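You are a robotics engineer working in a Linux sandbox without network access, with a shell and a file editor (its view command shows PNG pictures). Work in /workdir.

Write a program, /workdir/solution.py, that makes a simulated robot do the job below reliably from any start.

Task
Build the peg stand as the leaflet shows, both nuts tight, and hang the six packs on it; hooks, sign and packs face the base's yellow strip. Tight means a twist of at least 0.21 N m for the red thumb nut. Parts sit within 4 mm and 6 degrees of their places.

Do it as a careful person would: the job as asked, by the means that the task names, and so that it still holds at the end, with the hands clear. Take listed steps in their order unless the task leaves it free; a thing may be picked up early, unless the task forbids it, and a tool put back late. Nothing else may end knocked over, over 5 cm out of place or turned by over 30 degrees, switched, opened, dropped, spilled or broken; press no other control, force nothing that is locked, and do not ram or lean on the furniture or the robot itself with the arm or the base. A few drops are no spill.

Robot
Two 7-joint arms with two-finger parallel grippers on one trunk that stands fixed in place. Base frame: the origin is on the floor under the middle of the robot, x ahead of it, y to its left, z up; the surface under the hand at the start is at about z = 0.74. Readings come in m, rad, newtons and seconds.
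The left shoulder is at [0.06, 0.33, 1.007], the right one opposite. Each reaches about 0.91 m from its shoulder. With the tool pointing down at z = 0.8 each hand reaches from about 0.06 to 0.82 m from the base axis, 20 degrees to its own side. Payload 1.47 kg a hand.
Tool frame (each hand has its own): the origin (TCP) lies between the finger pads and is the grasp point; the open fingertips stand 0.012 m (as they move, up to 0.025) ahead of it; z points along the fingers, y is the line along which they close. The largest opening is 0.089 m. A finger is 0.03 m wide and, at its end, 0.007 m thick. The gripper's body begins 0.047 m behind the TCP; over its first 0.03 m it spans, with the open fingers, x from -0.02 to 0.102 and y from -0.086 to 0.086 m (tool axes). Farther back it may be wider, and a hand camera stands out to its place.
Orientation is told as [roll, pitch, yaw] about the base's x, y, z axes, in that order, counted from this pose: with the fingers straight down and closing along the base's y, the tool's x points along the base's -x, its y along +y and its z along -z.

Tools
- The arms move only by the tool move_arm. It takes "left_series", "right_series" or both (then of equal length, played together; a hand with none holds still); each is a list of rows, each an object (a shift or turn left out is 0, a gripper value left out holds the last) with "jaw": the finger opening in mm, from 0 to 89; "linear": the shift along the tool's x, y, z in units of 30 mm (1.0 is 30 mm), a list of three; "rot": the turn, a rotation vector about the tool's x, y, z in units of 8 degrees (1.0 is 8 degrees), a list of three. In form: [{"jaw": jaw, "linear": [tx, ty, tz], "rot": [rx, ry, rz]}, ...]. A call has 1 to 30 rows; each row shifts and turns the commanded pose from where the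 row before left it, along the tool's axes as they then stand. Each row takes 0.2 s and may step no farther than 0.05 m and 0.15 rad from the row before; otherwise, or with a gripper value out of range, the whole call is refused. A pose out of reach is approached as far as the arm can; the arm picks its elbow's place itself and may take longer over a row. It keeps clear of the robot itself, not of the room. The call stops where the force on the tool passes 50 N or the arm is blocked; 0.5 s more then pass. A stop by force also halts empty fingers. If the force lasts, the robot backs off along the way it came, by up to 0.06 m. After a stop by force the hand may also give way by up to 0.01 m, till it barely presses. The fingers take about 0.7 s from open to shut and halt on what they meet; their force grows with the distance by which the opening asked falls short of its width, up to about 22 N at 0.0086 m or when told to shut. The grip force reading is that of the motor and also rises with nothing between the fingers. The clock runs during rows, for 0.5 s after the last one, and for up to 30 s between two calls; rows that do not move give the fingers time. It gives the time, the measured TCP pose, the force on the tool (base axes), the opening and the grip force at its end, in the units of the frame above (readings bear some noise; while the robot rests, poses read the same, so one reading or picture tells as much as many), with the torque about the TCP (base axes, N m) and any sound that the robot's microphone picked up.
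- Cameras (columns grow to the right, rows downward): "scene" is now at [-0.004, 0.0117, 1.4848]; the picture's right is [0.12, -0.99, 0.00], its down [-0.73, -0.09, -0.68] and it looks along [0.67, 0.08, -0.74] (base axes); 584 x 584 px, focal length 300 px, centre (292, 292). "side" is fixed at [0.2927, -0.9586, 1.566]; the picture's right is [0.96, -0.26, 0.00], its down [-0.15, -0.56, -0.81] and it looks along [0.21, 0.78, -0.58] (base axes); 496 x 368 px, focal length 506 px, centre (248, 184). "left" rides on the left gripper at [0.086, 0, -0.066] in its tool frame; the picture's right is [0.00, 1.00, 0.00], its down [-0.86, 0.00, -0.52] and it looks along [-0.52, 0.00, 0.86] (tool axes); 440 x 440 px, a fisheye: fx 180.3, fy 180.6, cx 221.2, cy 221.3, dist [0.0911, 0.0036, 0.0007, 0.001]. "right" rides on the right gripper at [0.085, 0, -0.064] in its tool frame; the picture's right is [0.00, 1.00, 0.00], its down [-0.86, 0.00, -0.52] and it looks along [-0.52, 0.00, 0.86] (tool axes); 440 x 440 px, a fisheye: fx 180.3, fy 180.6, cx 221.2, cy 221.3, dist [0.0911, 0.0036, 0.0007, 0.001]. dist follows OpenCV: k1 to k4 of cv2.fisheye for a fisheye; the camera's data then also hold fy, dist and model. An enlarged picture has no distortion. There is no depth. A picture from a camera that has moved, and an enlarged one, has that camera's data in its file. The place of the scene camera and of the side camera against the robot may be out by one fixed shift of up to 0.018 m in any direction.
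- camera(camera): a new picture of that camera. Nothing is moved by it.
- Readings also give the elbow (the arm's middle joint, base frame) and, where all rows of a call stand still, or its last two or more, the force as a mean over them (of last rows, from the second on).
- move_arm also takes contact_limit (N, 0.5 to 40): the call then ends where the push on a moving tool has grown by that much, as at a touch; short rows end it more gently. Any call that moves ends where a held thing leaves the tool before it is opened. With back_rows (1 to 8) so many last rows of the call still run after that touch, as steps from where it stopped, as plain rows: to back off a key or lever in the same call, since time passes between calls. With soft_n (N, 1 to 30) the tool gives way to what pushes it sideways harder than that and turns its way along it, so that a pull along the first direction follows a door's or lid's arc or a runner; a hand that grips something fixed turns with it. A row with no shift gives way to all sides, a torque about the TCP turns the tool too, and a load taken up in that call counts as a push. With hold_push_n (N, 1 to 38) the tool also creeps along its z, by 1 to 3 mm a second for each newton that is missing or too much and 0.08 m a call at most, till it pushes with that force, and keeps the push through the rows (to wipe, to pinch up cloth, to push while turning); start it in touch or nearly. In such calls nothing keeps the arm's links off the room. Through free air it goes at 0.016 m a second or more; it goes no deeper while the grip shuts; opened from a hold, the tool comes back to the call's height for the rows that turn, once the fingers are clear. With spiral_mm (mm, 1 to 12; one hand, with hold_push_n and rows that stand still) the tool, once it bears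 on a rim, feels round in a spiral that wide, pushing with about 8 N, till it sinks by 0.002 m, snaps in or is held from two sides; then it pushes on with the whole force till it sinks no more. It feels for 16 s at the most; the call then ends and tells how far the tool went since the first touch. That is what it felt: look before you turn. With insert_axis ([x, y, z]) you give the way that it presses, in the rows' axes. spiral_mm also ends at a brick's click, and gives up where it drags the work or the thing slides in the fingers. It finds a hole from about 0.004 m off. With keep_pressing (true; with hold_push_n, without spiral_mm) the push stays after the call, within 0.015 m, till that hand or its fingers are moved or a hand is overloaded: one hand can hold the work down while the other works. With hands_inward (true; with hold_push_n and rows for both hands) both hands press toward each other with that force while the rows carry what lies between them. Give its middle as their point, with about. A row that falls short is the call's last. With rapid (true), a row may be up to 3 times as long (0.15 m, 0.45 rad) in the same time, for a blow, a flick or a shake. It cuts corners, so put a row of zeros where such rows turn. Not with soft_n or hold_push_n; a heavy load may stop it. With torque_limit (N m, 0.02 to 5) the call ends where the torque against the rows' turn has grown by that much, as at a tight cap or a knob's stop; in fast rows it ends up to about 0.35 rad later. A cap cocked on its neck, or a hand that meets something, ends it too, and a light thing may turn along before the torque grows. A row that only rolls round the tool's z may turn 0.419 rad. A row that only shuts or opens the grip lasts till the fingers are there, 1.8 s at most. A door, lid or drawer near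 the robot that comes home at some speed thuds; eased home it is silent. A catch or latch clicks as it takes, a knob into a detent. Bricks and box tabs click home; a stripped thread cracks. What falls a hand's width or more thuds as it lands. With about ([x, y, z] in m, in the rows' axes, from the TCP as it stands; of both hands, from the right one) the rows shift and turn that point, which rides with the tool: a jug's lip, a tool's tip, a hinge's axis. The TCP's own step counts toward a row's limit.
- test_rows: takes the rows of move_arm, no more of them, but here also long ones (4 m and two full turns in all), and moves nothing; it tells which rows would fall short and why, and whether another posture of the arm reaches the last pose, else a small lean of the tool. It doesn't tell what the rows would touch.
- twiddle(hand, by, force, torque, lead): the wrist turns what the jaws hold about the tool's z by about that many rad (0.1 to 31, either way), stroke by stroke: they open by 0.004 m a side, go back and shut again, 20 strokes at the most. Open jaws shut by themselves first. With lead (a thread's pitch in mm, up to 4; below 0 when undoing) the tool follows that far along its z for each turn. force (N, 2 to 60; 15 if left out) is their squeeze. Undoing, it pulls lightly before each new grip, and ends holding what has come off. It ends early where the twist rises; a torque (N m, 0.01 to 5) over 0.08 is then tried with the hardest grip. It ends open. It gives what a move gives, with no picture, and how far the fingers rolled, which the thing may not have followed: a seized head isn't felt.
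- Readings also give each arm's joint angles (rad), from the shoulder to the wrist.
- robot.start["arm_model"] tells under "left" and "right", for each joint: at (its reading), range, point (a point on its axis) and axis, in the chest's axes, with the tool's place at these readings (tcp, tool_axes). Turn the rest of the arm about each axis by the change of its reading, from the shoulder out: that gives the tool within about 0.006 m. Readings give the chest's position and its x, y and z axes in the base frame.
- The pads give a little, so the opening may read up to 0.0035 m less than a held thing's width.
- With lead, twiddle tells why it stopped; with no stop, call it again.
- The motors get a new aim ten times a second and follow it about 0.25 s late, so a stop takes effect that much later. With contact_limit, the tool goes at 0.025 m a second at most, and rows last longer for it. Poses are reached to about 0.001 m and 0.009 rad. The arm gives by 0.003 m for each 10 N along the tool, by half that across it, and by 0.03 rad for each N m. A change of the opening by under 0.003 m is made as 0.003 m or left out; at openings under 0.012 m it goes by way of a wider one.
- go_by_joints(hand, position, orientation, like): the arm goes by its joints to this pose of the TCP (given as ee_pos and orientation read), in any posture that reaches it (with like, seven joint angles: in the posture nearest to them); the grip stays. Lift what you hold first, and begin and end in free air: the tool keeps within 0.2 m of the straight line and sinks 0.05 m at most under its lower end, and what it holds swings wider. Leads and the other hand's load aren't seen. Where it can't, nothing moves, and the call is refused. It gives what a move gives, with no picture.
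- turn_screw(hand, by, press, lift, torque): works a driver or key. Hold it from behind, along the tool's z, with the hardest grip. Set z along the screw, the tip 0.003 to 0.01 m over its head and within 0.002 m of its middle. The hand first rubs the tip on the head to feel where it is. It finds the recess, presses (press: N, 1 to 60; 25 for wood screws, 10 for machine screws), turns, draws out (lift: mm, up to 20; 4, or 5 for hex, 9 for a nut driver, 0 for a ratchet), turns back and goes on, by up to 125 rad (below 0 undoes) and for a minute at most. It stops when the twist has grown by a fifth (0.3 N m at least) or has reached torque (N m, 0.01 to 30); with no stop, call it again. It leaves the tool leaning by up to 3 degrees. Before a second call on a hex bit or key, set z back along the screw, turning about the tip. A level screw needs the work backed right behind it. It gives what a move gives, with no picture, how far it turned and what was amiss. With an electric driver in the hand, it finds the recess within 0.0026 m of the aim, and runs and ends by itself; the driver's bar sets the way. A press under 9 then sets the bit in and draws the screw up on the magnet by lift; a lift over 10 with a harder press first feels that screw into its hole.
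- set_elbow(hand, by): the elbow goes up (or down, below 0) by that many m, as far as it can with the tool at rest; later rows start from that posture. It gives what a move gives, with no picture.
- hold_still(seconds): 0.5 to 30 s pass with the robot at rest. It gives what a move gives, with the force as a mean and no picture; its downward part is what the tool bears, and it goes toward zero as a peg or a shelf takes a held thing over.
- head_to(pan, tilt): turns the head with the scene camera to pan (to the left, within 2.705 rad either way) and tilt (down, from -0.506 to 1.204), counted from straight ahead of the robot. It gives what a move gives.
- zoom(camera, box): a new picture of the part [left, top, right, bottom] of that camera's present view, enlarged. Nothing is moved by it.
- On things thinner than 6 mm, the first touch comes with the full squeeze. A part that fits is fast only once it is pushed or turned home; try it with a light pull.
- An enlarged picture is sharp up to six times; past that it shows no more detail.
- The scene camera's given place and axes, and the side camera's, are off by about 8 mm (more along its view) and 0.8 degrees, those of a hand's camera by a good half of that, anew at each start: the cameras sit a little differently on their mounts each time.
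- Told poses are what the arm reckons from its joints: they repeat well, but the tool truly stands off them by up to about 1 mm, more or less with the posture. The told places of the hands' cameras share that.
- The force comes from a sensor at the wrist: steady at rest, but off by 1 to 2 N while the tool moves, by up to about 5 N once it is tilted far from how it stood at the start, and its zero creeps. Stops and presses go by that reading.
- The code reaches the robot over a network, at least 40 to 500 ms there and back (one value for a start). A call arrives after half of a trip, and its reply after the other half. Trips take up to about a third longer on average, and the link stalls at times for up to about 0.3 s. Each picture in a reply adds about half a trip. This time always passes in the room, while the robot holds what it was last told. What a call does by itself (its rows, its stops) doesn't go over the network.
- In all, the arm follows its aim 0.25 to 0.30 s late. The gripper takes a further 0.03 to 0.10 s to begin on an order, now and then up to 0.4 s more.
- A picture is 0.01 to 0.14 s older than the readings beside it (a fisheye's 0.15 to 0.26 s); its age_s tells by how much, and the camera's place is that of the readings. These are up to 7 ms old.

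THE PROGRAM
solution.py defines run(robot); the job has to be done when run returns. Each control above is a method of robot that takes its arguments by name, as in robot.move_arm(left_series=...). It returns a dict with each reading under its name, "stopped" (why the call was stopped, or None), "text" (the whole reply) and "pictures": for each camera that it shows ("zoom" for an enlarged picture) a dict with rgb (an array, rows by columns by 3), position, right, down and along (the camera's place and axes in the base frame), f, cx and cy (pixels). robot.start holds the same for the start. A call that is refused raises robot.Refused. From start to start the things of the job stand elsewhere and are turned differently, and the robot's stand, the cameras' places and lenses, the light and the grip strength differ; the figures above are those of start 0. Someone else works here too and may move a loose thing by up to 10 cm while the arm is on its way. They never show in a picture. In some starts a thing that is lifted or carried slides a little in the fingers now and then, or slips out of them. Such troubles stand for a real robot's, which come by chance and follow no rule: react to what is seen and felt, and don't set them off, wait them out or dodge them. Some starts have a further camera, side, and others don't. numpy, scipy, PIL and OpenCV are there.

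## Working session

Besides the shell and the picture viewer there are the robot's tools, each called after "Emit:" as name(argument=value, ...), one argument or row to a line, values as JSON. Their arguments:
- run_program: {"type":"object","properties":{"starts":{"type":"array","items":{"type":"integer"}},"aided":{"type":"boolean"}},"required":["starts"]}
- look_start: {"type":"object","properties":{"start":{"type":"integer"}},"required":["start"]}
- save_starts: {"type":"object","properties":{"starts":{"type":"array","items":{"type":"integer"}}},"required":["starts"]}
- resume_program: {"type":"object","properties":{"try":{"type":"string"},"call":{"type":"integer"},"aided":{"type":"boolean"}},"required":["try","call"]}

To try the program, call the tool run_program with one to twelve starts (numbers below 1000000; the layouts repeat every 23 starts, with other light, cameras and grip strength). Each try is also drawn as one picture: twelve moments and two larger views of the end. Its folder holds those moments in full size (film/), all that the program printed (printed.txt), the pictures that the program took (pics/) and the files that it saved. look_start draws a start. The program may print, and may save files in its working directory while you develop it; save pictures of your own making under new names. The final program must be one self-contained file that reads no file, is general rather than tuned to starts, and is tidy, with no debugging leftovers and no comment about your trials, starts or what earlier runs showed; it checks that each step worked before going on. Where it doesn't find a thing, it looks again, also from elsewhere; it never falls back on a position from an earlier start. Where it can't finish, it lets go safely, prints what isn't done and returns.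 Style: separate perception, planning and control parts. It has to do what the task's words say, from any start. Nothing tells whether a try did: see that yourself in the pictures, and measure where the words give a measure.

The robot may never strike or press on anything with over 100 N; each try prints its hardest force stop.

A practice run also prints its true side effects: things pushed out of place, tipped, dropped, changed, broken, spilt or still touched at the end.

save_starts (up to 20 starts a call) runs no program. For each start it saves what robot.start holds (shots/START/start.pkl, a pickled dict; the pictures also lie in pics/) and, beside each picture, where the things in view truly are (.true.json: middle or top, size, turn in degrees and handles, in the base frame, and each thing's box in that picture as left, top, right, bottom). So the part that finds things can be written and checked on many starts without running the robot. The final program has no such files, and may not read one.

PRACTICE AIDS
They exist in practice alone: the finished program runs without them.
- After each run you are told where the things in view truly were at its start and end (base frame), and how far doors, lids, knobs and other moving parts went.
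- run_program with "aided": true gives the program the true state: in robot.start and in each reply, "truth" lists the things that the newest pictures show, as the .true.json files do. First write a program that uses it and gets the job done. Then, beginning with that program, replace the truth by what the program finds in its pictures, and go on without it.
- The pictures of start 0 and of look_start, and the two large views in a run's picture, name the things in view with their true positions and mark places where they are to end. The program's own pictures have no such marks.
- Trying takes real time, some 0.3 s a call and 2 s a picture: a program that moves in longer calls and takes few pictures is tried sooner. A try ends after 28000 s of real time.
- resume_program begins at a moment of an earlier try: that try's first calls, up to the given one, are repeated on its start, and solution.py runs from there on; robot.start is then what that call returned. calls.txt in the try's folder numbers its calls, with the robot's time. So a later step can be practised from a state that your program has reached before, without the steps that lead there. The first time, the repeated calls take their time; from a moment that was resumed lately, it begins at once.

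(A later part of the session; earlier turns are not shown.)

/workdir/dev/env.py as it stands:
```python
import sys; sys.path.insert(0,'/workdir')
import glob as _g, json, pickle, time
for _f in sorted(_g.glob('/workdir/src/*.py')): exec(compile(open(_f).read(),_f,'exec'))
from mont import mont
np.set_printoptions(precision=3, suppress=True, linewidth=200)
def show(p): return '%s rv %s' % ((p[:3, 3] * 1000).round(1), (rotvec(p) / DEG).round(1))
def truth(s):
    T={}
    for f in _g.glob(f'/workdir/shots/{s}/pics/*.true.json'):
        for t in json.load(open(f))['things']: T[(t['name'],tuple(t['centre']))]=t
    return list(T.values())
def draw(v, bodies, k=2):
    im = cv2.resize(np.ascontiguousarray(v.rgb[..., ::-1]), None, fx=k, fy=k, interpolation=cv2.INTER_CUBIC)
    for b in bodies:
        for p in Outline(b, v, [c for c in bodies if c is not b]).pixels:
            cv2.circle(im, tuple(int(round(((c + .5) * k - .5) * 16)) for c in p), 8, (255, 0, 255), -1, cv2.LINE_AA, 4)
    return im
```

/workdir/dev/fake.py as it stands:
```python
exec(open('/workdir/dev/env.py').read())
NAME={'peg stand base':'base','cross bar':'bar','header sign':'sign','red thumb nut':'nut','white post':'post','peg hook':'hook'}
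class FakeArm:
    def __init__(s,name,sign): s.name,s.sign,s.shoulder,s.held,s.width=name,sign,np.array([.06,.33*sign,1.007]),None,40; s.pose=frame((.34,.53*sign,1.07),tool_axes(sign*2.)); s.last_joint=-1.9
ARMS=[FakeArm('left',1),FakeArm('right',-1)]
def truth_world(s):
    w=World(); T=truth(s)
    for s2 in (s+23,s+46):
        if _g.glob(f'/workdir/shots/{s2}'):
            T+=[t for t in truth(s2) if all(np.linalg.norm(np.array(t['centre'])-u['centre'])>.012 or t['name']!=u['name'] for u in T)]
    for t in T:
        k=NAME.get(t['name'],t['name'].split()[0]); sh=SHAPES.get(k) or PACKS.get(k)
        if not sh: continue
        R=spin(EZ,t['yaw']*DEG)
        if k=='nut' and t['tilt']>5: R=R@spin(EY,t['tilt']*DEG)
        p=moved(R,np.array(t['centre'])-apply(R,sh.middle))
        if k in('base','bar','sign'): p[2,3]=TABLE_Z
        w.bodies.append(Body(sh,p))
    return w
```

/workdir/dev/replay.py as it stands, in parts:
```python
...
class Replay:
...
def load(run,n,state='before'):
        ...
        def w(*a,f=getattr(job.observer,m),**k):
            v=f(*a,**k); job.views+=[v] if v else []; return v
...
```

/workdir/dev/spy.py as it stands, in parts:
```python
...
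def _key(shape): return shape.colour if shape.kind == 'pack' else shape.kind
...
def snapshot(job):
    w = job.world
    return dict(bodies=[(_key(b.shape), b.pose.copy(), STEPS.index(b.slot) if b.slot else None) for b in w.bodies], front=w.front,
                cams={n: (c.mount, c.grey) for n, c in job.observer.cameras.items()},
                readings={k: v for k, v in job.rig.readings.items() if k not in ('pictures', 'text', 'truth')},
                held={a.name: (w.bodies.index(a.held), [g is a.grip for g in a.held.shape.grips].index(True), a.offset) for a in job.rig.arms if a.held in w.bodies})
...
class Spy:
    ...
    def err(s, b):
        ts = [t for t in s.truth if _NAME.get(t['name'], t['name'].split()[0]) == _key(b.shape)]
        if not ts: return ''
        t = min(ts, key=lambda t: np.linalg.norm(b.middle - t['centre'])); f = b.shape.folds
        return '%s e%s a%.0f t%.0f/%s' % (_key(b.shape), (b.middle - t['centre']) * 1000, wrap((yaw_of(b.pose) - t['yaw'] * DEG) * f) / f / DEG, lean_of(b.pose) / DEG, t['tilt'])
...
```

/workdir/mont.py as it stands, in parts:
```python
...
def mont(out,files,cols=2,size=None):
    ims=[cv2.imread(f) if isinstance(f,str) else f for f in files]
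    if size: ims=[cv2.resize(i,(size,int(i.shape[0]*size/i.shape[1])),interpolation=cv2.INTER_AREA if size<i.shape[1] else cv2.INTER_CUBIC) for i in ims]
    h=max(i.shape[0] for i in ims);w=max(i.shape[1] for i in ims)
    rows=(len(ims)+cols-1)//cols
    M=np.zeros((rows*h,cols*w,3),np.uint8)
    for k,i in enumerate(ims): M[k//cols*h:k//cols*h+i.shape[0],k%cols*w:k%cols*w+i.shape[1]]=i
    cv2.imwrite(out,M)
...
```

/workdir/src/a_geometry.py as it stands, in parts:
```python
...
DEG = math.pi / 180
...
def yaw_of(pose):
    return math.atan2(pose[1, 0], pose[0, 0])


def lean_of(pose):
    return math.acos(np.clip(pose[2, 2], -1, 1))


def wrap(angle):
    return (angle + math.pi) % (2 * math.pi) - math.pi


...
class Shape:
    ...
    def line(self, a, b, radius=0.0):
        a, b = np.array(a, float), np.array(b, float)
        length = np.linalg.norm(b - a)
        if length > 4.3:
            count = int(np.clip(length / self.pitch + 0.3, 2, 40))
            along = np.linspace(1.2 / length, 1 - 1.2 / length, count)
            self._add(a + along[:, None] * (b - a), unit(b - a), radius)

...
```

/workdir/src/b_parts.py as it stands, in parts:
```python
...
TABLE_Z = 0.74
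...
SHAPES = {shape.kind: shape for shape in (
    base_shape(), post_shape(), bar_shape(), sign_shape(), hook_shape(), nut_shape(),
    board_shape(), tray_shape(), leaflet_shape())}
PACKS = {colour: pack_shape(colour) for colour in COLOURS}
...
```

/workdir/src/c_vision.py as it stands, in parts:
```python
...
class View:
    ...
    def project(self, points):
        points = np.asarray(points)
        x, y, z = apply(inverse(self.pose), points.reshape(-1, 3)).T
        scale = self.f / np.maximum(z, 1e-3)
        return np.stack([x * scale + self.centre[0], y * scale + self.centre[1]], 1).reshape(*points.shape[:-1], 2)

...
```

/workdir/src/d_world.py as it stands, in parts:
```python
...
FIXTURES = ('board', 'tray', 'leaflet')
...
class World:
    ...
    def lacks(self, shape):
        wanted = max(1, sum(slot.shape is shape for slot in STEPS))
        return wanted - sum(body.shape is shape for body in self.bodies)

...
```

Emit:
run_program(
  starts=[231,232,233,234,235,236,237,238,239,240,241,242],
  aided=true,
)

```text
start 231: the program ran to its end; ended at 48 s after 32 calls; force stops 0; side effects: none; picture: runs/017_start231/film.png
truly, at the start (base frame, m): peg stand base middle [0.679, 0.015, 0.762], turned 106.0 degrees; white post middle [0.714, 0.407, 0.842], turned -90.0 degrees; white post middle [0.714, 0.317, 0.842], turned -90.0 degrees; cross bar middle [0.479, 0.026, 0.748], turned -90.0 degrees; header sign middle [0.538, 0.069, 0.766], turned -90.0 degrees; peg hook middle [0.604, 0.422, 0.775], turned -90.0 degrees; green hand wipes pack middle [0.515, -0.247, 0.798], turned -81.0 degrees; green hand wipes pack middle [0.654, -0.321, 0.798], turned -86.0 degrees; peg hook middle [0.604, 0.362, 0.775], turned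 -90.0 degrees; pink face wipes pack middle [0.525, -0.336, 0.798], turned -81.0 degrees; pink face wipes pack middle [0.579, -0.239, 0.798], turned -86.0 degrees; peg hook middle [0.604, 0.302, 0.775], turned -90.0 degrees; blue lens wipes pack middle [0.644, -0.232, 0.798], turned -81.0 degrees; blue lens wipes pack middle [0.59, -0.329, 0.798], turned -86.0 degrees; red thumb nut middle [0.505, 0.345, 0.76], turned 96.0 degrees; red thumb nut middle [0.525, 0.446, 0.76], turned -86.0 degrees
truly, at the end (base frame, m): peg stand base middle [0.679, 0.015, 0.762], turned 106.0 degrees; white post middle [0.714, 0.407, 0.842], turned -90.0 degrees; white post middle [0.714, 0.317, 0.842], turned -90.0 degrees; cross bar middle [0.479, 0.026, 0.748], turned -90.0 degrees; header sign middle [0.538, 0.069, 0.766], turned -90.0 degrees; peg hook middle [0.604, 0.422, 0.775], turned -90.0 degrees; green hand wipes pack middle [0.515, -0.247, 0.798], turned -81.0 degrees; green hand wipes pack middle [0.654, -0.321, 0.798], turned -86.0 degrees; peg hook middle [0.604, 0.362, 0.775], turned -90.0 degrees; pink face wipes pack middle [0.525, -0.336, 0.798], turned -81.0 degrees; pink face wipes pack middle [0.579, -0.239, 0.798], turned -86.0 degrees; peg hook middle [0.604, 0.302, 0.775], turned -90.0 degrees; blue lens wipes pack middle [0.644, -0.232, 0.798], turned -81.0 degrees; blue lens wipes pack middle [0.59, -0.329, 0.798], turned -86.0 degrees; red thumb nut middle [0.505, 0.345, 0.76], turned 96.0 degrees; red thumb nut middle [0.525, 0.446, 0.76], turned -86.0 degrees

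start 232: the program ran to its end; ended at 47 s after 32 calls; force stops 0; side effects: none; picture: runs/017_start232/film.png
truly, at the start (base frame, m): peg stand base middle [0.611, 0.037, 0.762], turned -3.0 degrees; white post middle [0.649, 0.346, 0.842], turned -88.0 degrees; white post middle [0.653, 0.256, 0.842], turned -88.0 degrees; cross bar middle [0.421, -0.026, 0.748], turned -93.0 degrees; header sign middle [0.37, 0.0, 0.766], turned 91.0 degrees; peg hook middle [0.538, 0.357, 0.775], turned -88.0 degrees; green hand wipes pack middle [0.549, -0.292, 0.798], turned -117.0 degrees; green hand wipes pack middle [0.618, -0.434, 0.798], turned -122.0 degrees; peg hook middle [0.541, 0.297, 0.775], turned -88.0 degrees; pink face wipes pack middle [0.505, -0.37, 0.798], turned -117.0 degrees; pink face wipes pack middle [0.606, -0.324, 0.798], turned -122.0 degrees; peg hook middle [0.543, 0.237, 0.775], turned -88.0 degrees; blue lens wipes pack middle [0.663, -0.356, 0.798], turned -117.0 degrees; blue lens wipes pack middle [0.562, -0.402, 0.798], turned -122.0 degrees; red thumb nut middle [0.631, 0.194, 0.75], turned 119.0 degrees; red thumb nut middle [0.729, 0.199, 0.748], turned 52.0 degrees
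truly, at the end (base frame, m): peg stand base middle [0.611, 0.037, 0.762], turned -3.0 degrees; white post middle [0.649, 0.346, 0.842], turned -88.0 degrees; white post middle [0.653, 0.256, 0.842], turned -88.0 degrees; cross bar middle [0.421, -0.026, 0.748], turned -93.0 degrees; header sign middle [0.37, 0.0, 0.766], turned 91.0 degrees; peg hook middle [0.538, 0.357, 0.775], turned -88.0 degrees; green hand wipes pack middle [0.549, -0.292, 0.798], turned -117.0 degrees; green hand wipes pack middle [0.618, -0.434, 0.798], turned -122.0 degrees; peg hook middle [0.541, 0.297, 0.775], turned -88.0 degrees; pink face wipes pack middle [0.505, -0.37, 0.798], turned -117.0 degrees; pink face wipes pack middle [0.606, -0.324, 0.798], turned -122.0 degrees; peg hook middle [0.543, 0.237, 0.775], turned -88.0 degrees; blue lens wipes pack middle [0.663, -0.356, 0.798], turned -117.0 degrees; blue lens wipes pack middle [0.562, -0.402, 0.798], turned -122.0 degrees; red thumb nut middle [0.631, 0.194, 0.75], turned 119.0 degrees; red thumb nut middle [0.729, 0.199, 0.748], turned 52.0 degrees

start 233: the program ran to its end; ended at 39 s after 34 calls; force stops 0; side effects: none; picture: runs/017_start233/film.png
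truly, at the start (base frame, m): peg stand base middle [0.651, 0.001, 0.762], turned -101.0 degrees; white post middle [0.672, 0.382, 0.842], turned -96.0 degrees; white post middle [0.662, 0.293, 0.842], turned -96.0 degrees; cross bar middle [0.395, -0.081, 0.748], turned 89.0 degrees; header sign middle [0.5, 0.059, 0.766], turned -86.0 degrees; peg hook middle [0.564, 0.409, 0.775], turned -96.0 degrees; green hand wipes pack middle [0.494, -0.302, 0.798], turned -66.0 degrees; green hand wipes pack middle [0.648, -0.338, 0.798], turned -71.0 degrees; peg hook middle [0.557, 0.35, 0.775], turned -96.0 degrees; pink face wipes pack middle [0.527, -0.386, 0.798], turned -66.0 degrees; pink face wipes pack middle [0.554, -0.278, 0.798], turned -71.0 degrees; peg hook middle [0.55, 0.29, 0.775], turned -96.0 degrees; blue lens wipes pack middle [0.615, -0.254, 0.798], turned -66.0 degrees; blue lens wipes pack middle [0.588, -0.362, 0.798], turned -71.0 degrees; red thumb nut middle [0.714, 0.393, 0.751], turned -78.0 degrees; red thumb nut middle [0.678, 0.228, 0.754], turned 0.0 degrees
truly, at the end (base frame, m): peg stand base middle [0.651, 0.001, 0.762], turned -101.0 degrees; white post middle [0.672, 0.382, 0.842], turned -96.0 degrees; white post middle [0.662, 0.293, 0.842], turned -96.0 degrees; cross bar middle [0.395, -0.081, 0.748], turned 89.0 degrees; header sign middle [0.5, 0.059, 0.766], turned -86.0 degrees; peg hook middle [0.564, 0.409, 0.775], turned -96.0 degrees; green hand wipes pack middle [0.494, -0.302, 0.798], turned -66.0 degrees; green hand wipes pack middle [0.648, -0.338, 0.798], turned -71.0 degrees; peg hook middle [0.557, 0.35, 0.775], turned -96.0 degrees; pink face wipes pack middle [0.527, -0.386, 0.798], turned -66.0 degrees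; pink face wipes pack middle [0.554, -0.278, 0.798], turned -71.0 degrees; peg hook middle [0.55, 0.29, 0.775], turned -96.0 degrees; blue lens wipes pack middle [0.615, -0.254, 0.798], turned -66.0 degrees; blue lens wipes pack middle [0.588, -0.362, 0.798], turned -71.0 degrees; red thumb nut middle [0.714, 0.393, 0.751], turned -78.0 degrees; red thumb nut middle [0.678, 0.228, 0.754], turned 0.0 degrees
CRASH n, arm.sign * yaw, 0.2, self.world.bodies))
    ~~~~~~~~~~~~~~~~~~~^^^^^^^^^^^^^^^^^^^^^^^^^^^^^^^^^^^^^^^^^^^^^^^^^^^^^^^^^^^^^^^^^^^^^^^^^^
  File "solution.py", line 1707, in travel
    raise Mishap(f'there is no way for the {arm.name} hand')
<run_path>.Mishap: there is no way for the right hand

start 234: the program ran to its end; ended at 53 s after 32 calls; force stops 0; side effects: none; picture: runs/017_start234/film.png
truly, at the start (base frame, m): peg stand base middle [0.553, 0.037, 0.762], turned -92.0 degrees; white post middle [0.59, 0.36, 0.842], turned -89.0 degrees; white post middle [0.592, 0.27, 0.842], turned -89.0 degrees; cross bar middle [0.307, 0.128, 0.748], turned -93.0 degrees; header sign middle [0.402, -0.003, 0.766], turned -107.0 degrees; peg hook middle [0.48, 0.372, 0.775], turned -89.0 degrees; green hand wipes pack middle [0.469, -0.277, 0.798], turned -88.0 degrees; green hand wipes pack middle [0.599, -0.367, 0.798], turned -93.0 degrees; peg hook middle [0.481, 0.312, 0.775], turned -89.0 degrees; pink face wipes pack middle [0.469, -0.367, 0.798], turned -88.0 degrees; pink face wipes pack middle [0.534, -0.277, 0.798], turned -93.0 degrees; peg hook middle [0.482, 0.252, 0.775], turned -89.0 degrees; blue lens wipes pack middle [0.599, -0.277, 0.798], turned -88.0 degrees; blue lens wipes pack middle [0.534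, -0.367, 0.798], turned -93.0 degrees; red thumb nut middle [0.463, 0.432, 0.748], turned 1.0 degrees; red thumb nut middle [0.418, 0.426, 0.748], turned 114.0 degrees
truly, at the end (base frame, m): peg stand base middle [0.553, 0.037, 0.762], turned -92.0 degrees; white post middle [0.59, 0.36, 0.842], turned -89.0 degrees; white post middle [0.592, 0.27, 0.842], turned -89.0 degrees; cross bar middle [0.307, 0.128, 0.748], turned -93.0 degrees; header sign middle [0.402, -0.003, 0.766], turned -107.0 degrees; peg hook middle [0.48, 0.372, 0.775], turned -89.0 degrees; green hand wipes pack middle [0.469, -0.277, 0.798], turned -88.0 degrees; green hand wipes pack middle [0.599, -0.367, 0.798], turned -93.0 degrees; peg hook middle [0.481, 0.312, 0.775], turned -89.0 degrees; pink face wipes pack middle [0.469, -0.367, 0.798], turned -88.0 degrees; pink face wipes pack middle [0.534, -0.277, 0.798], turned -93.0 degrees; peg hook middle [0.482, 0.252, 0.775], turned -89.0 degrees; blue lens wipes pack middle [0.599, -0.277, 0.798], turned -88.0 degrees; blue lens wipes pack middle [0.534, -0.367, 0.798], turned -93.0 degrees; red thumb nut middle [0.463, 0.432, 0.748], turned 1.0 degrees; red thumb nut middle [0.418, 0.426, 0.748], turned 114.0 degrees

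start 235: the program ran to its end; ended at 53 s after 32 calls; force stops 0; side effects: none; picture: runs/017_start235/film.png
truly, at the start (base frame, m): peg stand base middle [0.532, 0.02, 0.762], turned 79.0 degrees; white post middle [0.563, 0.394, 0.842], turned -88.0 degrees; white post middle [0.566, 0.304, 0.842], turned -88.0 degrees; cross bar middle [0.327, 0.046, 0.748], turned -93.0 degrees; header sign middle [0.401, 0.006, 0.766], turned -92.0 degrees; peg hook middle [0.453, 0.406, 0.775], turned -88.0 degrees; green hand wipes pack middle [0.305, -0.24, 0.798], turned -88.0 degrees; green hand wipes pack middle [0.435, -0.33, 0.798], turned -93.0 degrees; peg hook middle [0.455, 0.346, 0.775], turned -88.0 degrees; pink face wipes pack middle [0.305, -0.33, 0.798], turned -88.0 degrees; pink face wipes pack middle [0.37, -0.24, 0.798], turned -93.0 degrees; peg hook middle [0.456, 0.286, 0.775], turned -88.0 degrees; blue lens wipes pack middle [0.435, -0.24, 0.798], turned -88.0 degrees; blue lens wipes pack middle [0.37, -0.33, 0.798], turned -93.0 degrees; red thumb nut middle [0.642, 0.414, 0.748], turned 159.0 degrees; red thumb nut middle [0.261, 0.082, 0.748], turned -126.0 degrees
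truly, at the end (base frame, m): peg stand base middle [0.532, 0.02, 0.762], turned 79.0 degrees; white post middle [0.563, 0.394, 0.842], turned -88.0 degrees; white post middle [0.566, 0.304, 0.842], turned -88.0 degrees; cross bar middle [0.327, 0.046, 0.748], turned -93.0 degrees; header sign middle [0.401, 0.006, 0.766], turned -92.0 degrees; peg hook middle [0.453, 0.406, 0.775], turned -88.0 degrees; green hand wipes pack middle [0.305, -0.24, 0.798], turned -88.0 degrees; green hand wipes pack middle [0.435, -0.33, 0.798], turned -93.0 degrees; peg hook middle [0.455, 0.346, 0.775], turned -88.0 degrees; pink face wipes pack middle [0.305, -0.33, 0.798], turned -88.0 degrees; pink face wipes pack middle [0.37, -0.24, 0.798], turned -93.0 degrees; peg hook middle [0.456, 0.286, 0.775], turned -88.0 degrees; blue lens wipes pack middle [0.435, -0.24, 0.798], turned -88.0 degrees; blue lens wipes pack middle [0.37, -0.33, 0.798], turned -93.0 degrees; red thumb nut middle [0.642, 0.414, 0.748], turned 159.0 degrees; red thumb nut middle [0.261, 0.082, 0.748], turned -126.0 degrees

start 236: the program ran to its end; ended at 48 s after 32 calls; force stops 0; side effects: none; picture: runs/017_start236/film.png
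truly, at the start (base frame, m): peg stand base middle [0.628, 0.067, 0.762], turned 92.0 degrees; white post middle [0.623, 0.44, 0.842], turned -79.0 degrees; white post middle [0.641, 0.352, 0.842], turned -79.0 degrees; cross bar middle [0.428, -0.184, 0.748], turned -87.0 degrees; header sign middle [0.502, 0.053, 0.766], turned -99.0 degrees; peg hook middle [0.512, 0.433, 0.775], turned -79.0 degrees; green hand wipes pack middle [0.542, -0.237, 0.798], turned -59.0 degrees; green hand wipes pack middle [0.699, -0.253, 0.798], turned -64.0 degrees; peg hook middle [0.524, 0.374, 0.775], turned -79.0 degrees; pink face wipes pack middle [0.585, -0.316, 0.798], turned -59.0 degrees; pink face wipes pack middle [0.599, -0.205, 0.798], turned -64.0 degrees; peg hook middle [0.536, 0.315, 0.775], turned -79.0 degrees; blue lens wipes pack middle [0.656, -0.174, 0.798], turned -59.0 degrees; blue lens wipes pack middle [0.642, -0.284, 0.798], turned -64.0 degrees; red thumb nut middle [0.535, 0.255, 0.748], turned -112.0 degrees; red thumb nut middle [0.641, 0.314, 0.76], turned 96.0 degrees
truly, at the end (base frame, m): peg stand base middle [0.628, 0.067, 0.762], turned 92.0 degrees; white post middle [0.623, 0.44, 0.842], turned -79.0 degrees; white post middle [0.641, 0.352, 0.842], turned -79.0 degrees; cross bar middle [0.428, -0.184, 0.748], turned -87.0 degrees; header sign middle [0.502, 0.053, 0.766], turned -99.0 degrees; peg hook middle [0.512, 0.433, 0.775], turned -79.0 degrees; green hand wipes pack middle [0.542, -0.237, 0.798], turned -59.0 degrees; green hand wipes pack middle [0.699, -0.253, 0.798], turned -64.0 degrees; peg hook middle [0.524, 0.374, 0.775], turned -79.0 degrees; pink face wipes pack middle [0.585, -0.316, 0.798], turned -59.0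 degrees; pink face wipes pack middle [0.599, -0.205, 0.798], turned -64.0 degrees; peg hook middle [0.536, 0.315, 0.775], turned -79.0 degrees; blue lens wipes pack middle [0.656, -0.174, 0.798], turned -59.0 degrees; blue lens wipes pack middle [0.642, -0.284, 0.798], turned -64.0 degrees; red thumb nut middle [0.535, 0.255, 0.748], turned -112.0 degrees; red thumb nut middle [0.641, 0.314, 0.76], turned 96.0 degrees

start 237: the program ran to its end; ended at 49 s after 32 calls; force stops 0; side effects: none; picture: runs/017_start237/film.png
truly, at the start (base frame, m): peg stand base middle [0.634, -0.045, 0.762], turned -70.0 degrees; white post middle [0.625, 0.305, 0.842], turned -98.0 degrees; white post middle [0.612, 0.216, 0.842], turned -98.0 degrees; cross bar middle [0.407, -0.061, 0.748], turned -83.0 degrees; header sign middle [0.475, -0.023, 0.766], turned -88.0 degrees; peg hook middle [0.518, 0.336, 0.775], turned -98.0 degrees; green hand wipes pack middle [0.487, -0.298, 0.798], turned -103.0 degrees; green hand wipes pack middle [0.59, -0.418, 0.798], turned -108.0 degrees; peg hook middle [0.509, 0.277, 0.775], turned -98.0 degrees; pink face wipes pack middle [0.464, -0.385, 0.798], turned -103.0 degrees; pink face wipes pack middle [0.55, -0.315, 0.798], turned -108.0 degrees; peg hook middle [0.501, 0.218, 0.775], turned -98.0 degrees; blue lens wipes pack middle [0.613, -0.331, 0.798], turned -103.0 degrees; blue lens wipes pack middle [0.527, -0.402, 0.798], turned -108.0 degrees; red thumb nut middle [0.713, 0.296, 0.748], turned 47.0 degrees; red thumb nut middle [0.738, 0.152, 0.748], turned -93.0 degrees
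truly, at the end (base frame, m): peg stand base middle [0.634, -0.045, 0.762], turned -70.0 degrees; white post middle [0.625, 0.305, 0.842], turned -98.0 degrees; white post middle [0.612, 0.216, 0.842], turned -98.0 degrees; cross bar middle [0.407, -0.061, 0.748], turned -83.0 degrees; header sign middle [0.475, -0.023, 0.766], turned -88.0 degrees; peg hook middle [0.518, 0.336, 0.775], turned -98.0 degrees; green hand wipes pack middle [0.487, -0.298, 0.798], turned -103.0 degrees; green hand wipes pack middle [0.59, -0.418, 0.798], turned -108.0 degrees; peg hook middle [0.509, 0.277, 0.775], turned -98.0 degrees; pink face wipes pack middle [0.464, -0.385, 0.798], turned -103.0 degrees; pink face wipes pack middle [0.55, -0.315, 0.798], turned -108.0 degrees; peg hook middle [0.501, 0.218, 0.775], turned -98.0 degrees; blue lens wipes pack middle [0.613, -0.331, 0.798], turned -103.0 degrees; blue lens wipes pack middle [0.527, -0.402, 0.798], turned -108.0 degrees; red thumb nut middle [0.713, 0.296, 0.748], turned 47.0 degrees; red thumb nut middle [0.738, 0.152, 0.748], turned -93.0 degrees

start 238: the program ran to its end; ended at 39 s after 24 calls; force stops 0; side effects: none; picture: runs/017_start238/film.png
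truly, at the start (base frame, m): peg stand base middle [0.71, -0.032, 0.762], turned -88.0 degrees; white post middle [0.78, 0.293, 0.842], turned -90.0 degrees; white post middle [0.78, 0.204, 0.842], turned -90.0 degrees; cross bar middle [0.473, -0.009, 0.748], turned -84.0 degrees; header sign middle [0.539, -0.078, 0.766], turned -88.0 degrees; peg hook middle [0.669, 0.308, 0.775], turned -90.0 degrees; green hand wipes pack middle [0.595, -0.304, 0.798], turned -121.0 degrees; green hand wipes pack middle [0.655, -0.45, 0.798], turned -126.0 degrees; peg hook middle [0.67, 0.248, 0.775], turned -90.0 degrees; pink face wipes pack middle [0.546, -0.379, 0.798], turned -121.0 degrees; pink face wipes pack middle [0.65, -0.339, 0.798], turned -126.0 degrees; peg hook middle [0.67, 0.188, 0.775], turned -90.0 degrees; blue lens wipes pack middle [0.704, -0.375, 0.798], turned -121.0 degrees; blue lens wipes pack middle [0.601, -0.415, 0.798], turned -126.0 degrees; red thumb nut middle [0.793, 0.157, 0.76], turned -45.0 degrees; red thumb nut middle [0.719, 0.387, 0.748], turned 149.0 degrees
truly, at the end (base frame, m): peg stand base middle [0.71, -0.032, 0.762], turned -88.0 degrees; white post middle [0.78, 0.293, 0.842], turned -90.0 degrees; white post middle [0.78, 0.204, 0.842], turned -90.0 degrees; cross bar middle [0.473, -0.009, 0.748], turned -84.0 degrees; header sign middle [0.539, -0.078, 0.766], turned -88.0 degrees; peg hook middle [0.669, 0.308, 0.775], turned -90.0 degrees; green hand wipes pack middle [0.595, -0.304, 0.798], turned -121.0 degrees; green hand wipes pack middle [0.655, -0.45, 0.798], turned -126.0 degrees; peg hook middle [0.67, 0.248, 0.775], turned -90.0 degrees; pink face wipes pack middle [0.546, -0.379, 0.798], turned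 -121.0 degrees; pink face wipes pack middle [0.65, -0.339, 0.798], turned -126.0 degrees; peg hook middle [0.67, 0.188, 0.775], turned -90.0 degrees; blue lens wipes pack middle [0.704, -0.375, 0.798], turned -121.0 degrees; blue lens wipes pack middle [0.601, -0.415, 0.798], turned -126.0 degrees; red thumb nut middle [0.793, 0.157, 0.76], turned -45.0 degrees; red thumb nut middle [0.719, 0.387, 0.748], turned 149.0 degrees
CRASH (arm, base.position, arm.sign * yaw, 0.2, self.world.bodies))
    ~~~~~~~~~~~~~~~~~~~^^^^^^^^^^^^^^^^^^^^^^^^^^^^^^^^^^^^^^^^^^^^^^^^^^^^^^^^^^^^^^^^^^^^^^^^^^
  File "solution.py", line 1705, in travel
    raise Mishap(f'the {arm.name} hand fell short')
<run_path>.Mishap: the right hand fell short

start 239: the program ran to its end; ended at 60 s after 32 calls; force stops 0; side effects: none; picture: runs/017_start239/film.png
truly, at the start (base frame, m): peg stand base middle [0.551, 0.085, 0.762], turned -75.0 degrees; white post middle [0.56, 0.41, 0.842], turned -90.0 degrees; white post middle [0.56, 0.32, 0.842], turned -90.0 degrees; cross bar middle [0.297, 0.054, 0.748], turned 96.0 degrees; header sign middle [0.392, 0.069, 0.766], turned -88.0 degrees; peg hook middle [0.45, 0.425, 0.775], turned -90.0 degrees; green hand wipes pack middle [0.442, -0.199, 0.798], turned -73.0 degrees; green hand wipes pack middle [0.592, -0.251, 0.798], turned -78.0 degrees; peg hook middle [0.45, 0.365, 0.775], turned -90.0 degrees; pink face wipes pack middle [0.466, -0.286, 0.798], turned -73.0 degrees; pink face wipes pack middle [0.505, -0.182, 0.798], turned -78.0 degrees; peg hook middle [0.45, 0.305, 0.775], turned -90.0 degrees; blue lens wipes pack middle [0.568, -0.164, 0.798], turned -73.0 degrees; blue lens wipes pack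 middle [0.529, -0.268, 0.798], turned -78.0 degrees; red thumb nut middle [0.318, 0.289, 0.754], turned 88.0 degrees; red thumb nut middle [0.403, 0.503, 0.748], turned 60.0 degrees
truly, at the end (base frame, m): peg stand base middle [0.551, 0.085, 0.762], turned -75.0 degrees; white post middle [0.56, 0.41, 0.842], turned -90.0 degrees; white post middle [0.56, 0.32, 0.842], turned -90.0 degrees; cross bar middle [0.297, 0.054, 0.748], turned 96.0 degrees; header sign middle [0.392, 0.069, 0.766], turned -88.0 degrees; peg hook middle [0.45, 0.425, 0.775], turned -90.0 degrees; green hand wipes pack middle [0.442, -0.199, 0.798], turned -73.0 degrees; green hand wipes pack middle [0.592, -0.251, 0.798], turned -78.0 degrees; peg hook middle [0.45, 0.365, 0.775], turned -90.0 degrees; pink face wipes pack middle [0.466, -0.286, 0.798], turned -73.0 degrees; pink face wipes pack middle [0.505, -0.182, 0.798], turned -78.0 degrees; peg hook middle [0.45, 0.305, 0.775], turned -90.0 degrees; blue lens wipes pack middle [0.568, -0.164, 0.798], turned -73.0 degrees; blue lens wipes pack middle [0.529, -0.268, 0.798], turned -78.0 degrees; red thumb nut middle [0.318, 0.289, 0.754], turned 88.0 degrees; red thumb nut middle [0.403, 0.503, 0.748], turned 60.0 degrees

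start 240: the program ran to its end; ended at 55 s after 32 calls; force stops 0; side effects: none; picture: runs/017_start240/film.png
truly, at the start (base frame, m): peg stand base middle [0.696, 0.053, 0.762], turned -81.0 degrees; white post middle [0.741, 0.403, 0.842], turned -103.0 degrees; white post middle [0.721, 0.316, 0.842], turned -103.0 degrees; cross bar middle [0.445, -0.018, 0.748], turned -94.0 degrees; header sign middle [0.517, 0.054, 0.766], turned -96.0 degrees; peg hook middle [0.637, 0.443, 0.775], turned -103.0 degrees; green hand wipes pack middle [0.559, -0.194, 0.798], turned -102.0 degrees; green hand wipes pack middle [0.662, -0.314, 0.798], turned -107.0 degrees; peg hook middle [0.623, 0.384, 0.775], turned -103.0 degrees; pink face wipes pack middle [0.536, -0.282, 0.798], turned -102.0 degrees; pink face wipes pack middle [0.622, -0.211, 0.798], turned -107.0 degrees; peg hook middle [0.61, 0.326, 0.775], turned -103.0 degrees; blue lens wipes pack middle [0.685, -0.227, 0.798], turned -102.0 degrees; blue lens wipes pack middle [0.599, -0.298, 0.798], turned -107.0 degrees; red thumb nut middle [0.445, 0.348, 0.748], turned -134.0 degrees; red thumb nut middle [0.752, 0.223, 0.748], turned -136.0 degrees
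truly, at the end (base frame, m): peg stand base middle [0.696, 0.053, 0.762], turned -81.0 degrees; white post middle [0.741, 0.403, 0.842], turned -103.0 degrees; white post middle [0.721, 0.316, 0.842], turned -103.0 degrees; cross bar middle [0.445, -0.018, 0.748], turned -94.0 degrees; header sign middle [0.517, 0.054, 0.766], turned -96.0 degrees; peg hook middle [0.637, 0.443, 0.775], turned -103.0 degrees; green hand wipes pack middle [0.559, -0.194, 0.798], turned -102.0 degrees; green hand wipes pack middle [0.662, -0.314, 0.798], turned -107.0 degrees; peg hook middle [0.623, 0.384, 0.775], turned -103.0 degrees; pink face wipes pack middle [0.536, -0.282, 0.798], turned -102.0 degrees; pink face wipes pack middle [0.622, -0.211, 0.798], turned -107.0 degrees; peg hook middle [0.61, 0.326, 0.775], turned -103.0 degrees; blue lens wipes pack middle [0.685, -0.227, 0.798], turned -102.0 degrees; blue lens wipes pack middle [0.599, -0.298, 0.798], turned -107.0 degrees; red thumb nut middle [0.445, 0.348, 0.748], turned -134.0 degrees; red thumb nut middle [0.752, 0.223, 0.748], turned -136.0 degrees

start 241: the program ran to its end; ended at 56 s after 33 calls; force stops 0; side effects: none; picture: runs/017_start241/film.png
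truly, at the start (base frame, m): peg stand base middle [0.701, 0.036, 0.762], turned -100.0 degrees; white post middle [0.679, 0.396, 0.842], turned -91.0 degrees; white post middle [0.678, 0.306, 0.842], turned -91.0 degrees; cross bar middle [0.46, 0.015, 0.748], turned 85.0 degrees; header sign middle [0.542, 0.073, 0.766], turned -90.0 degrees; peg hook middle [0.569, 0.412, 0.775], turned -91.0 degrees; green hand wipes pack middle [0.623, -0.207, 0.798], turned -115.0 degrees; green hand wipes pack middle [0.697, -0.346, 0.798], turned -120.0 degrees; peg hook middle [0.568, 0.352, 0.775], turned -91.0 degrees; pink face wipes pack middle [0.582, -0.287, 0.798], turned -115.0 degrees; pink face wipes pack middle [0.681, -0.236, 0.798], turned -120.0 degrees; peg hook middle [0.567, 0.292, 0.775], turned -91.0 degrees; blue lens wipes pack middle [0.738, -0.266, 0.798], turned -115.0 degrees; blue lens wipes pack middle [0.64, -0.316, 0.798], turned -120.0 degrees; red thumb nut middle [0.562, 0.459, 0.75], turned 168.0 degrees; red thumb nut middle [0.497, 0.237, 0.748], turned -106.0 degrees
truly, at the end (base frame, m): peg stand base middle [0.701, 0.036, 0.762], turned -100.0 degrees; white post middle [0.679, 0.396, 0.842], turned -91.0 degrees; white post middle [0.678, 0.306, 0.842], turned -91.0 degrees; cross bar middle [0.46, 0.015, 0.748], turned 85.0 degrees; header sign middle [0.542, 0.073, 0.766], turned -90.0 degrees; peg hook middle [0.569, 0.412, 0.775], turned -91.0 degrees; green hand wipes pack middle [0.623, -0.207, 0.798], turned -115.0 degrees; green hand wipes pack middle [0.697, -0.346, 0.798], turned -120.0 degrees; peg hook middle [0.568, 0.352, 0.775], turned -91.0 degrees; pink face wipes pack middle [0.582, -0.287, 0.798], turned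 -115.0 degrees; pink face wipes pack middle [0.681, -0.236, 0.798], turned -120.0 degrees; peg hook middle [0.567, 0.292, 0.775], turned -91.0 degrees; blue lens wipes pack middle [0.738, -0.266, 0.798], turned -115.0 degrees; blue lens wipes pack middle [0.64, -0.316, 0.798], turned -120.0 degrees; red thumb nut middle [0.562, 0.459, 0.75], turned 168.0 degrees; red thumb nut middle [0.497, 0.237, 0.748], turned -106.0 degrees

start 242: the program ran to its end; ended at 51 s after 32 calls; force stops 0; side effects: none; picture: runs/017_start242/film.png
truly, at the start (base frame, m): peg stand base middle [0.719, 0.044, 0.762], turned -83.0 degrees; white post middle [0.696, 0.424, 0.842], turned -77.0 degrees; white post middle [0.716, 0.336, 0.842], turned -77.0 degrees; cross bar middle [0.483, 0.014, 0.748], turned -98.0 degrees; header sign middle [0.576, 0.044, 0.766], turned 86.0 degrees; peg hook middle [0.585, 0.414, 0.775], turned -77.0 degrees; green hand wipes pack middle [0.563, -0.211, 0.798], turned -84.0 degrees; green hand wipes pack middle [0.699, -0.29, 0.798], turned -89.0 degrees; peg hook middle [0.598, 0.356, 0.775], turned -77.0 degrees; pink face wipes pack middle [0.57, -0.301, 0.798], turned -84.0 degrees; pink face wipes pack middle [0.628, -0.206, 0.798], turned -89.0 degrees; peg hook middle [0.611, 0.297, 0.775], turned -77.0 degrees; blue lens wipes pack middle [0.692, -0.201, 0.798], turned -84.0 degrees; blue lens wipes pack middle [0.635, -0.296, 0.798], turned -89.0 degrees; red thumb nut middle [0.792, 0.45, 0.748], turned -34.0 degrees; red thumb nut middle [0.471, 0.331, 0.754], turned 100.0 degrees
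truly, at the end (base frame, m): peg stand base middle [0.719, 0.044, 0.762], turned -83.0 degrees; white post middle [0.696, 0.424, 0.842], turned -77.0 degrees; white post middle [0.716, 0.336, 0.842], turned -77.0 degrees; cross bar middle [0.483, 0.014, 0.748], turned -98.0 degrees; header sign middle [0.576, 0.044, 0.766], turned 86.0 degrees; peg hook middle [0.585, 0.414, 0.775], turned -77.0 degrees; green hand wipes pack middle [0.563, -0.211, 0.798], turned -84.0 degrees; green hand wipes pack middle [0.699, -0.29, 0.798], turned -89.0 degrees; peg hook middle [0.598, 0.356, 0.775], turned -77.0 degrees; pink face wipes pack middle [0.57, -0.301, 0.798], turned -84.0 degrees; pink face wipes pack middle [0.628, -0.206, 0.798], turned -89.0 degrees; peg hook middle [0.611, 0.297, 0.775], turned -77.0 degrees; blue lens wipes pack middle [0.692, -0.201, 0.798], turned -84.0 degrees; blue lens wipes pack middle [0.635, -0.296, 0.798], turned -89.0 degrees; red thumb nut middle [0.792, 0.45, 0.748], turned -34.0 degrees; red thumb nut middle [0.471, 0.331, 0.754], turned 100.0 degrees
```

```bash
cd /workdir; tail -22 runs/017_start233/log.txt | grep -v "^ *File\|~~\|^    [a-z]" | cut -c1-330 | head -9; grep "#" runs/017_start238/log.txt | tail -4 | cut -c1-300; grep -h "test_rows" runs/017_start241/log.txt | cut -c1-300;  grep -h "first_survey\|END" runs/017_*/log.txt | cut -c1-80 | paste - -
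cat > dev/t3.py <<'E'
exec(open('/workdir/dev/replay.py').read())
exec(open('/workdir/dev/fake.py').read().split('\n',1)[1])
def jobs(args):
    for d in sorted(_g.glob('/workdir/runs/*')):
        s=int(d.split('start')[1])
        if _g.glob(d+'/o*_calibrate.pkl') and (not args or str(s) in args):
            global rundir
            rundir=lambda n,d=d:d
            yield s,load(0,'calibrate')
if sys.argv[0].endswith('t3.py'):
  ims=[]
  for s,job in jobs(sys.argv[1:]):
    t0=time.time(); ok=job.redo(); T=truth(s%23); job.spy.truth=T; w=job.world
    bad=[]; worst=0
    for b in w.bodies:
        if b.kind in FIXTURES: continue
        ts=[t for t in T if NAME.get(t['name'],t['name'].split()[0])==_key(b.shape)]; t=min(ts,key=lambda t:np.linalg.norm(b.middle-t['centre'])); e=np.linalg.norm(b.middle-t['centre'])*1000
        a=abs(wrap((yaw_of(b.pose)-t['yaw']*DEG)*b.shape.folds)/b.shape.folds/DEG) if b.kind!='nut' else abs(lean_of(b.pose)/DEG-t['tilt'])/3
        if e>4 or a>5: bad.append(job.spy.err(b))
        else: worst=max(worst,e)
    print(s,s%23,ok,'%.0fs'%(time.time()-t0),'front %.3f'%w.front,'worst %.1f'%worst,[_key(sh) for sh in [*SHAPES.values(),*PACKS.values()] if w.lacks(sh)>0],'; '.join(bad),flush=True)
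    pickle.dump(snapshot(job),open('/tmp/world%d.pkl'%(s%23),'wb'))
    v=job.args[0]; im=draw(v,w.bodies,1); p=v.project([(w.front,-.3,TABLE_Z),(w.front,.3,TABLE_Z)]).astype(int); cv2.line(im,tuple(p[0].tolist()),tuple(p[1].tolist()),(0,255,255)); ims.append(im[:,100:1050])
  mont('/tmp/a.png',ims[:6],2)
E
python3 dev/t3.py
```

```text
   #28 test_rows: right hand would fall short: row 29 (row 29: joint 1 at its end (1 is at the shoulder); short by 0.009 m and 0.052 rad; another posture of the arm reaches the last pose)
   #29 test_rows: right hand would fall short: row 20, 21, 22, 23, 24, 25 (row 20: joint 1 at its end (1 is at the shoulder); short by 0.003 m and 0.035 rad; another posture of the arm reaches the last pose)
   #30 test_rows: right hand would fall short: row 26, 27 (row 26: joint 1 at its end (1 is at the shoulder); short by 0.005 m and 0.0 rad; another posture of the arm reaches the last pose)
   #31 test_rows: right hand would fall short: row 26, 27 (row 26: joint 1 at its end (1 is at the shoulder); short by 0.011 m and 0.052 rad; another posture of the arm reaches the last pose)
   #32 test_rows: right hand would fall short: row 25, 26, 27 (row 25: joint 1 at its end (1 is at the shoulder); short by 0.003 m and 0.017 rad; another posture of the arm reaches the last pose)
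   #33 test_rows: right hand would fall short: row 29 (row 29: joint 1 at its end (1 is at the shoulder); short by 0.016 m and 0.07 rad; another posture of the arm reaches the last pose)
   #34 test_rows: right hand would fall short: row 29 (row 29: joint 1 at its end (1 is at the shoulder); short by 0.01 m and 0.035 rad; another posture of the arm reaches the last pose)
Traceback (most recent call last):
<run_path>.Mishap: there is no way for the right hand
   #19 30s L 17  [ 338.5  529.8 1069. ] y-51 t0 F[-0.1 -0.2 -0.2] w88.8 j7=1.2  
   #21 35s R 18  [643.5 -20.8 941.6] y-15 t0 F[-0.2  0.1 -0.2] w88.8 j7=-2.0  
   #24 39s R 12  [652.7 -26.2 940.7] y-90 t0 F[-0.1 -0.1 -0.1] w88.8 j7=-0.7  
END #24 39s cpu 7s real 62s
 o0005 first_survey 5.6s  lack ['leaflet'] 	END #32 48s cpu 7s real 68s
 o0005 first_survey 6.3s  lack ['leaflet', 'blue'] 	END #32 47s cpu 8s real 65s
 o0005 first_survey 6.6s  lack ['nut', 'leaflet', 'pink'] 	END #34 36s cpu 8s real 62s
 o0005 first_survey 7.6s  lack ['leaflet'] 	END #32 53s cpu 9s real 73s
 o0005 first_survey 6.1s  lack ['leaflet'] 	END #32 53s cpu 8s real 73s
 o0005 first_survey 5.6s  lack ['leaflet'] 	END #32 48s cpu 7s real 64s
 o0005 first_survey 6.3s  lack ['leaflet'] 	END #32 49s cpu 8s real 73s
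 o0005 first_survey 5.9s  lack ['leaflet'] 	END #24 39s cpu 7s real 62s
 o0005 first_survey 6.5s  lack ['leaflet'] 	END #32 60s cpu 8s real 81s
 o0005 first_survey 5.7s  lack ['nut', 'leaflet'] 	END #32 55s cpu 7s real 74s
 o0005 first_survey 6.5s  lack ['hook', 'leaflet', 'green', 'blue'] 	END #33 56s cpu 8s real 74s
 o0005 first_survey 5.8s  lack ['leaflet'] 	END #32 51s cpu 7s real 67s
0 0 True 16s front 0.400 worst 3.4 ['leaflet'] 
231 1 True 16s front 0.401 worst 3.1 ['leaflet'] 
232 2 True 15s front 0.358 worst 2.6 ['leaflet'] bar e[ 1.  -0.2  4.4] a0 t90/0
234 4 True 19s front 0.259 worst 3.9 ['post', 'leaflet'] green e[ 3.8 -1.3 -0. ] a1 t1/0; pink e[ 3.9 -2.5 -0. ] a1 t0/0; blue e[ 4.3 -2.1 -0. ] a0 t1/0; bar e[-2.3 -2.6  4.4] a1 t90/0; sign e[ 0.6 -1.6  0.5] a-179 t0/0; post e[ 225.5 -360.   -94. ] a-1 t90/0
235 5 True 17s front 0.248 worst 3.8 ['leaflet'] post e[ 155.5 -195.   -94. ] a33 t90/0
236 6 True 13s front 0.357 worst 3.7 ['leaflet'] 
237 7 True 17s front 0.350 worst 0.9 ['leaflet'] green e[  3.1 -15.3  -0. ] a-0 t0/0; green e[  3.4 -17.1  -0. ] a-0 t0/0; pink e[  2.6 -15.6  -0. ] a0 t0/0; pink e[  3.4 -15.6  -0.1] a-1 t0/0; blue e[  3.3 -16.4  -0. ] a-0 t1/0; blue e[  2.7 -15.7  -0. ] a-0 t0/0; hook e[  3.4 -13.3   0.5] a-2 t3/1; hook e[  5.  -13.    0.5] a-2 t1/1; hook e[  5.3 -12.3   0.5] a-2 t1/1; bar e[  1.6 -12.8   0. ] a-0 t0/0; sign e[  3.  -13.4   0.5] a-1 t0/0; post e[234.  -55.5 -94. ] a24 t90/0; post e[ 337.2 -354.8  -94. ] a-5 t90/0; nut e[  7.  -13.4  -0. ] a-1 t2/0; nut e[  5.7 -14.2   1. ] a-10 t2/0
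239 9 True 17s front 0.256 worst 3.0 ['leaflet'] bar e[-0.6 -1.3  4.4] a1 t90/0; nut e[-3.1 -0.5  2.6] a7 t4/0
240 10 True 13s front 0.409 worst 3.2 ['leaflet'] nut e[-7.9 -3.4  7.5] a-9 t111/180
241 11 True 12s front 0.403 worst 3.3 ['leaflet'] hook e[3.6 2.9 0.4] a-0 t1/1; hook e[3.8 3.3 0.5] a-1 t1/1; bar e[-3.4  1.7  4.4] a-0 t90/0; nut e[ 4.1  3.7 -0.8] a-7 t22/24
242 12 True 13s front 0.404 worst 3.3 ['leaflet'] 
```

```bash
cd /workdir && python3 - <<'E'
import pickle,numpy as np,glob
np.set_printoptions(precision=3,suppress=True,linewidth=200)
d=pickle.load(open('shots/0/start.pkl','rb'))
for h in ('left','right'):
    m=d['arm_model'][h]
    print(h,{k:np.array(v).round(3).tolist() for k,v in m.items() if k!='range'})
for f in sorted(glob.glob('runs/017*/o*_*.pkl')):
    r=pickle.load(open(f,'rb'))['before']['readings']; print(f[14:17],f[-13:-9],np.round(r['left_joint angles'],1),np.round(r['left_elbow'],2),np.round(r['right_joint angles'],1),np.round(r['right_elbow'],2))
E
```

```text
Traceback (most recent call last):
  File "<stdin>", line 6, in <module>
numpy._core._exceptions._UFuncOutputCastingError: Cannot cast ufunc 'multiply' output from dtype('float64') to dtype('bool') with casting rule 'same_kind'
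```

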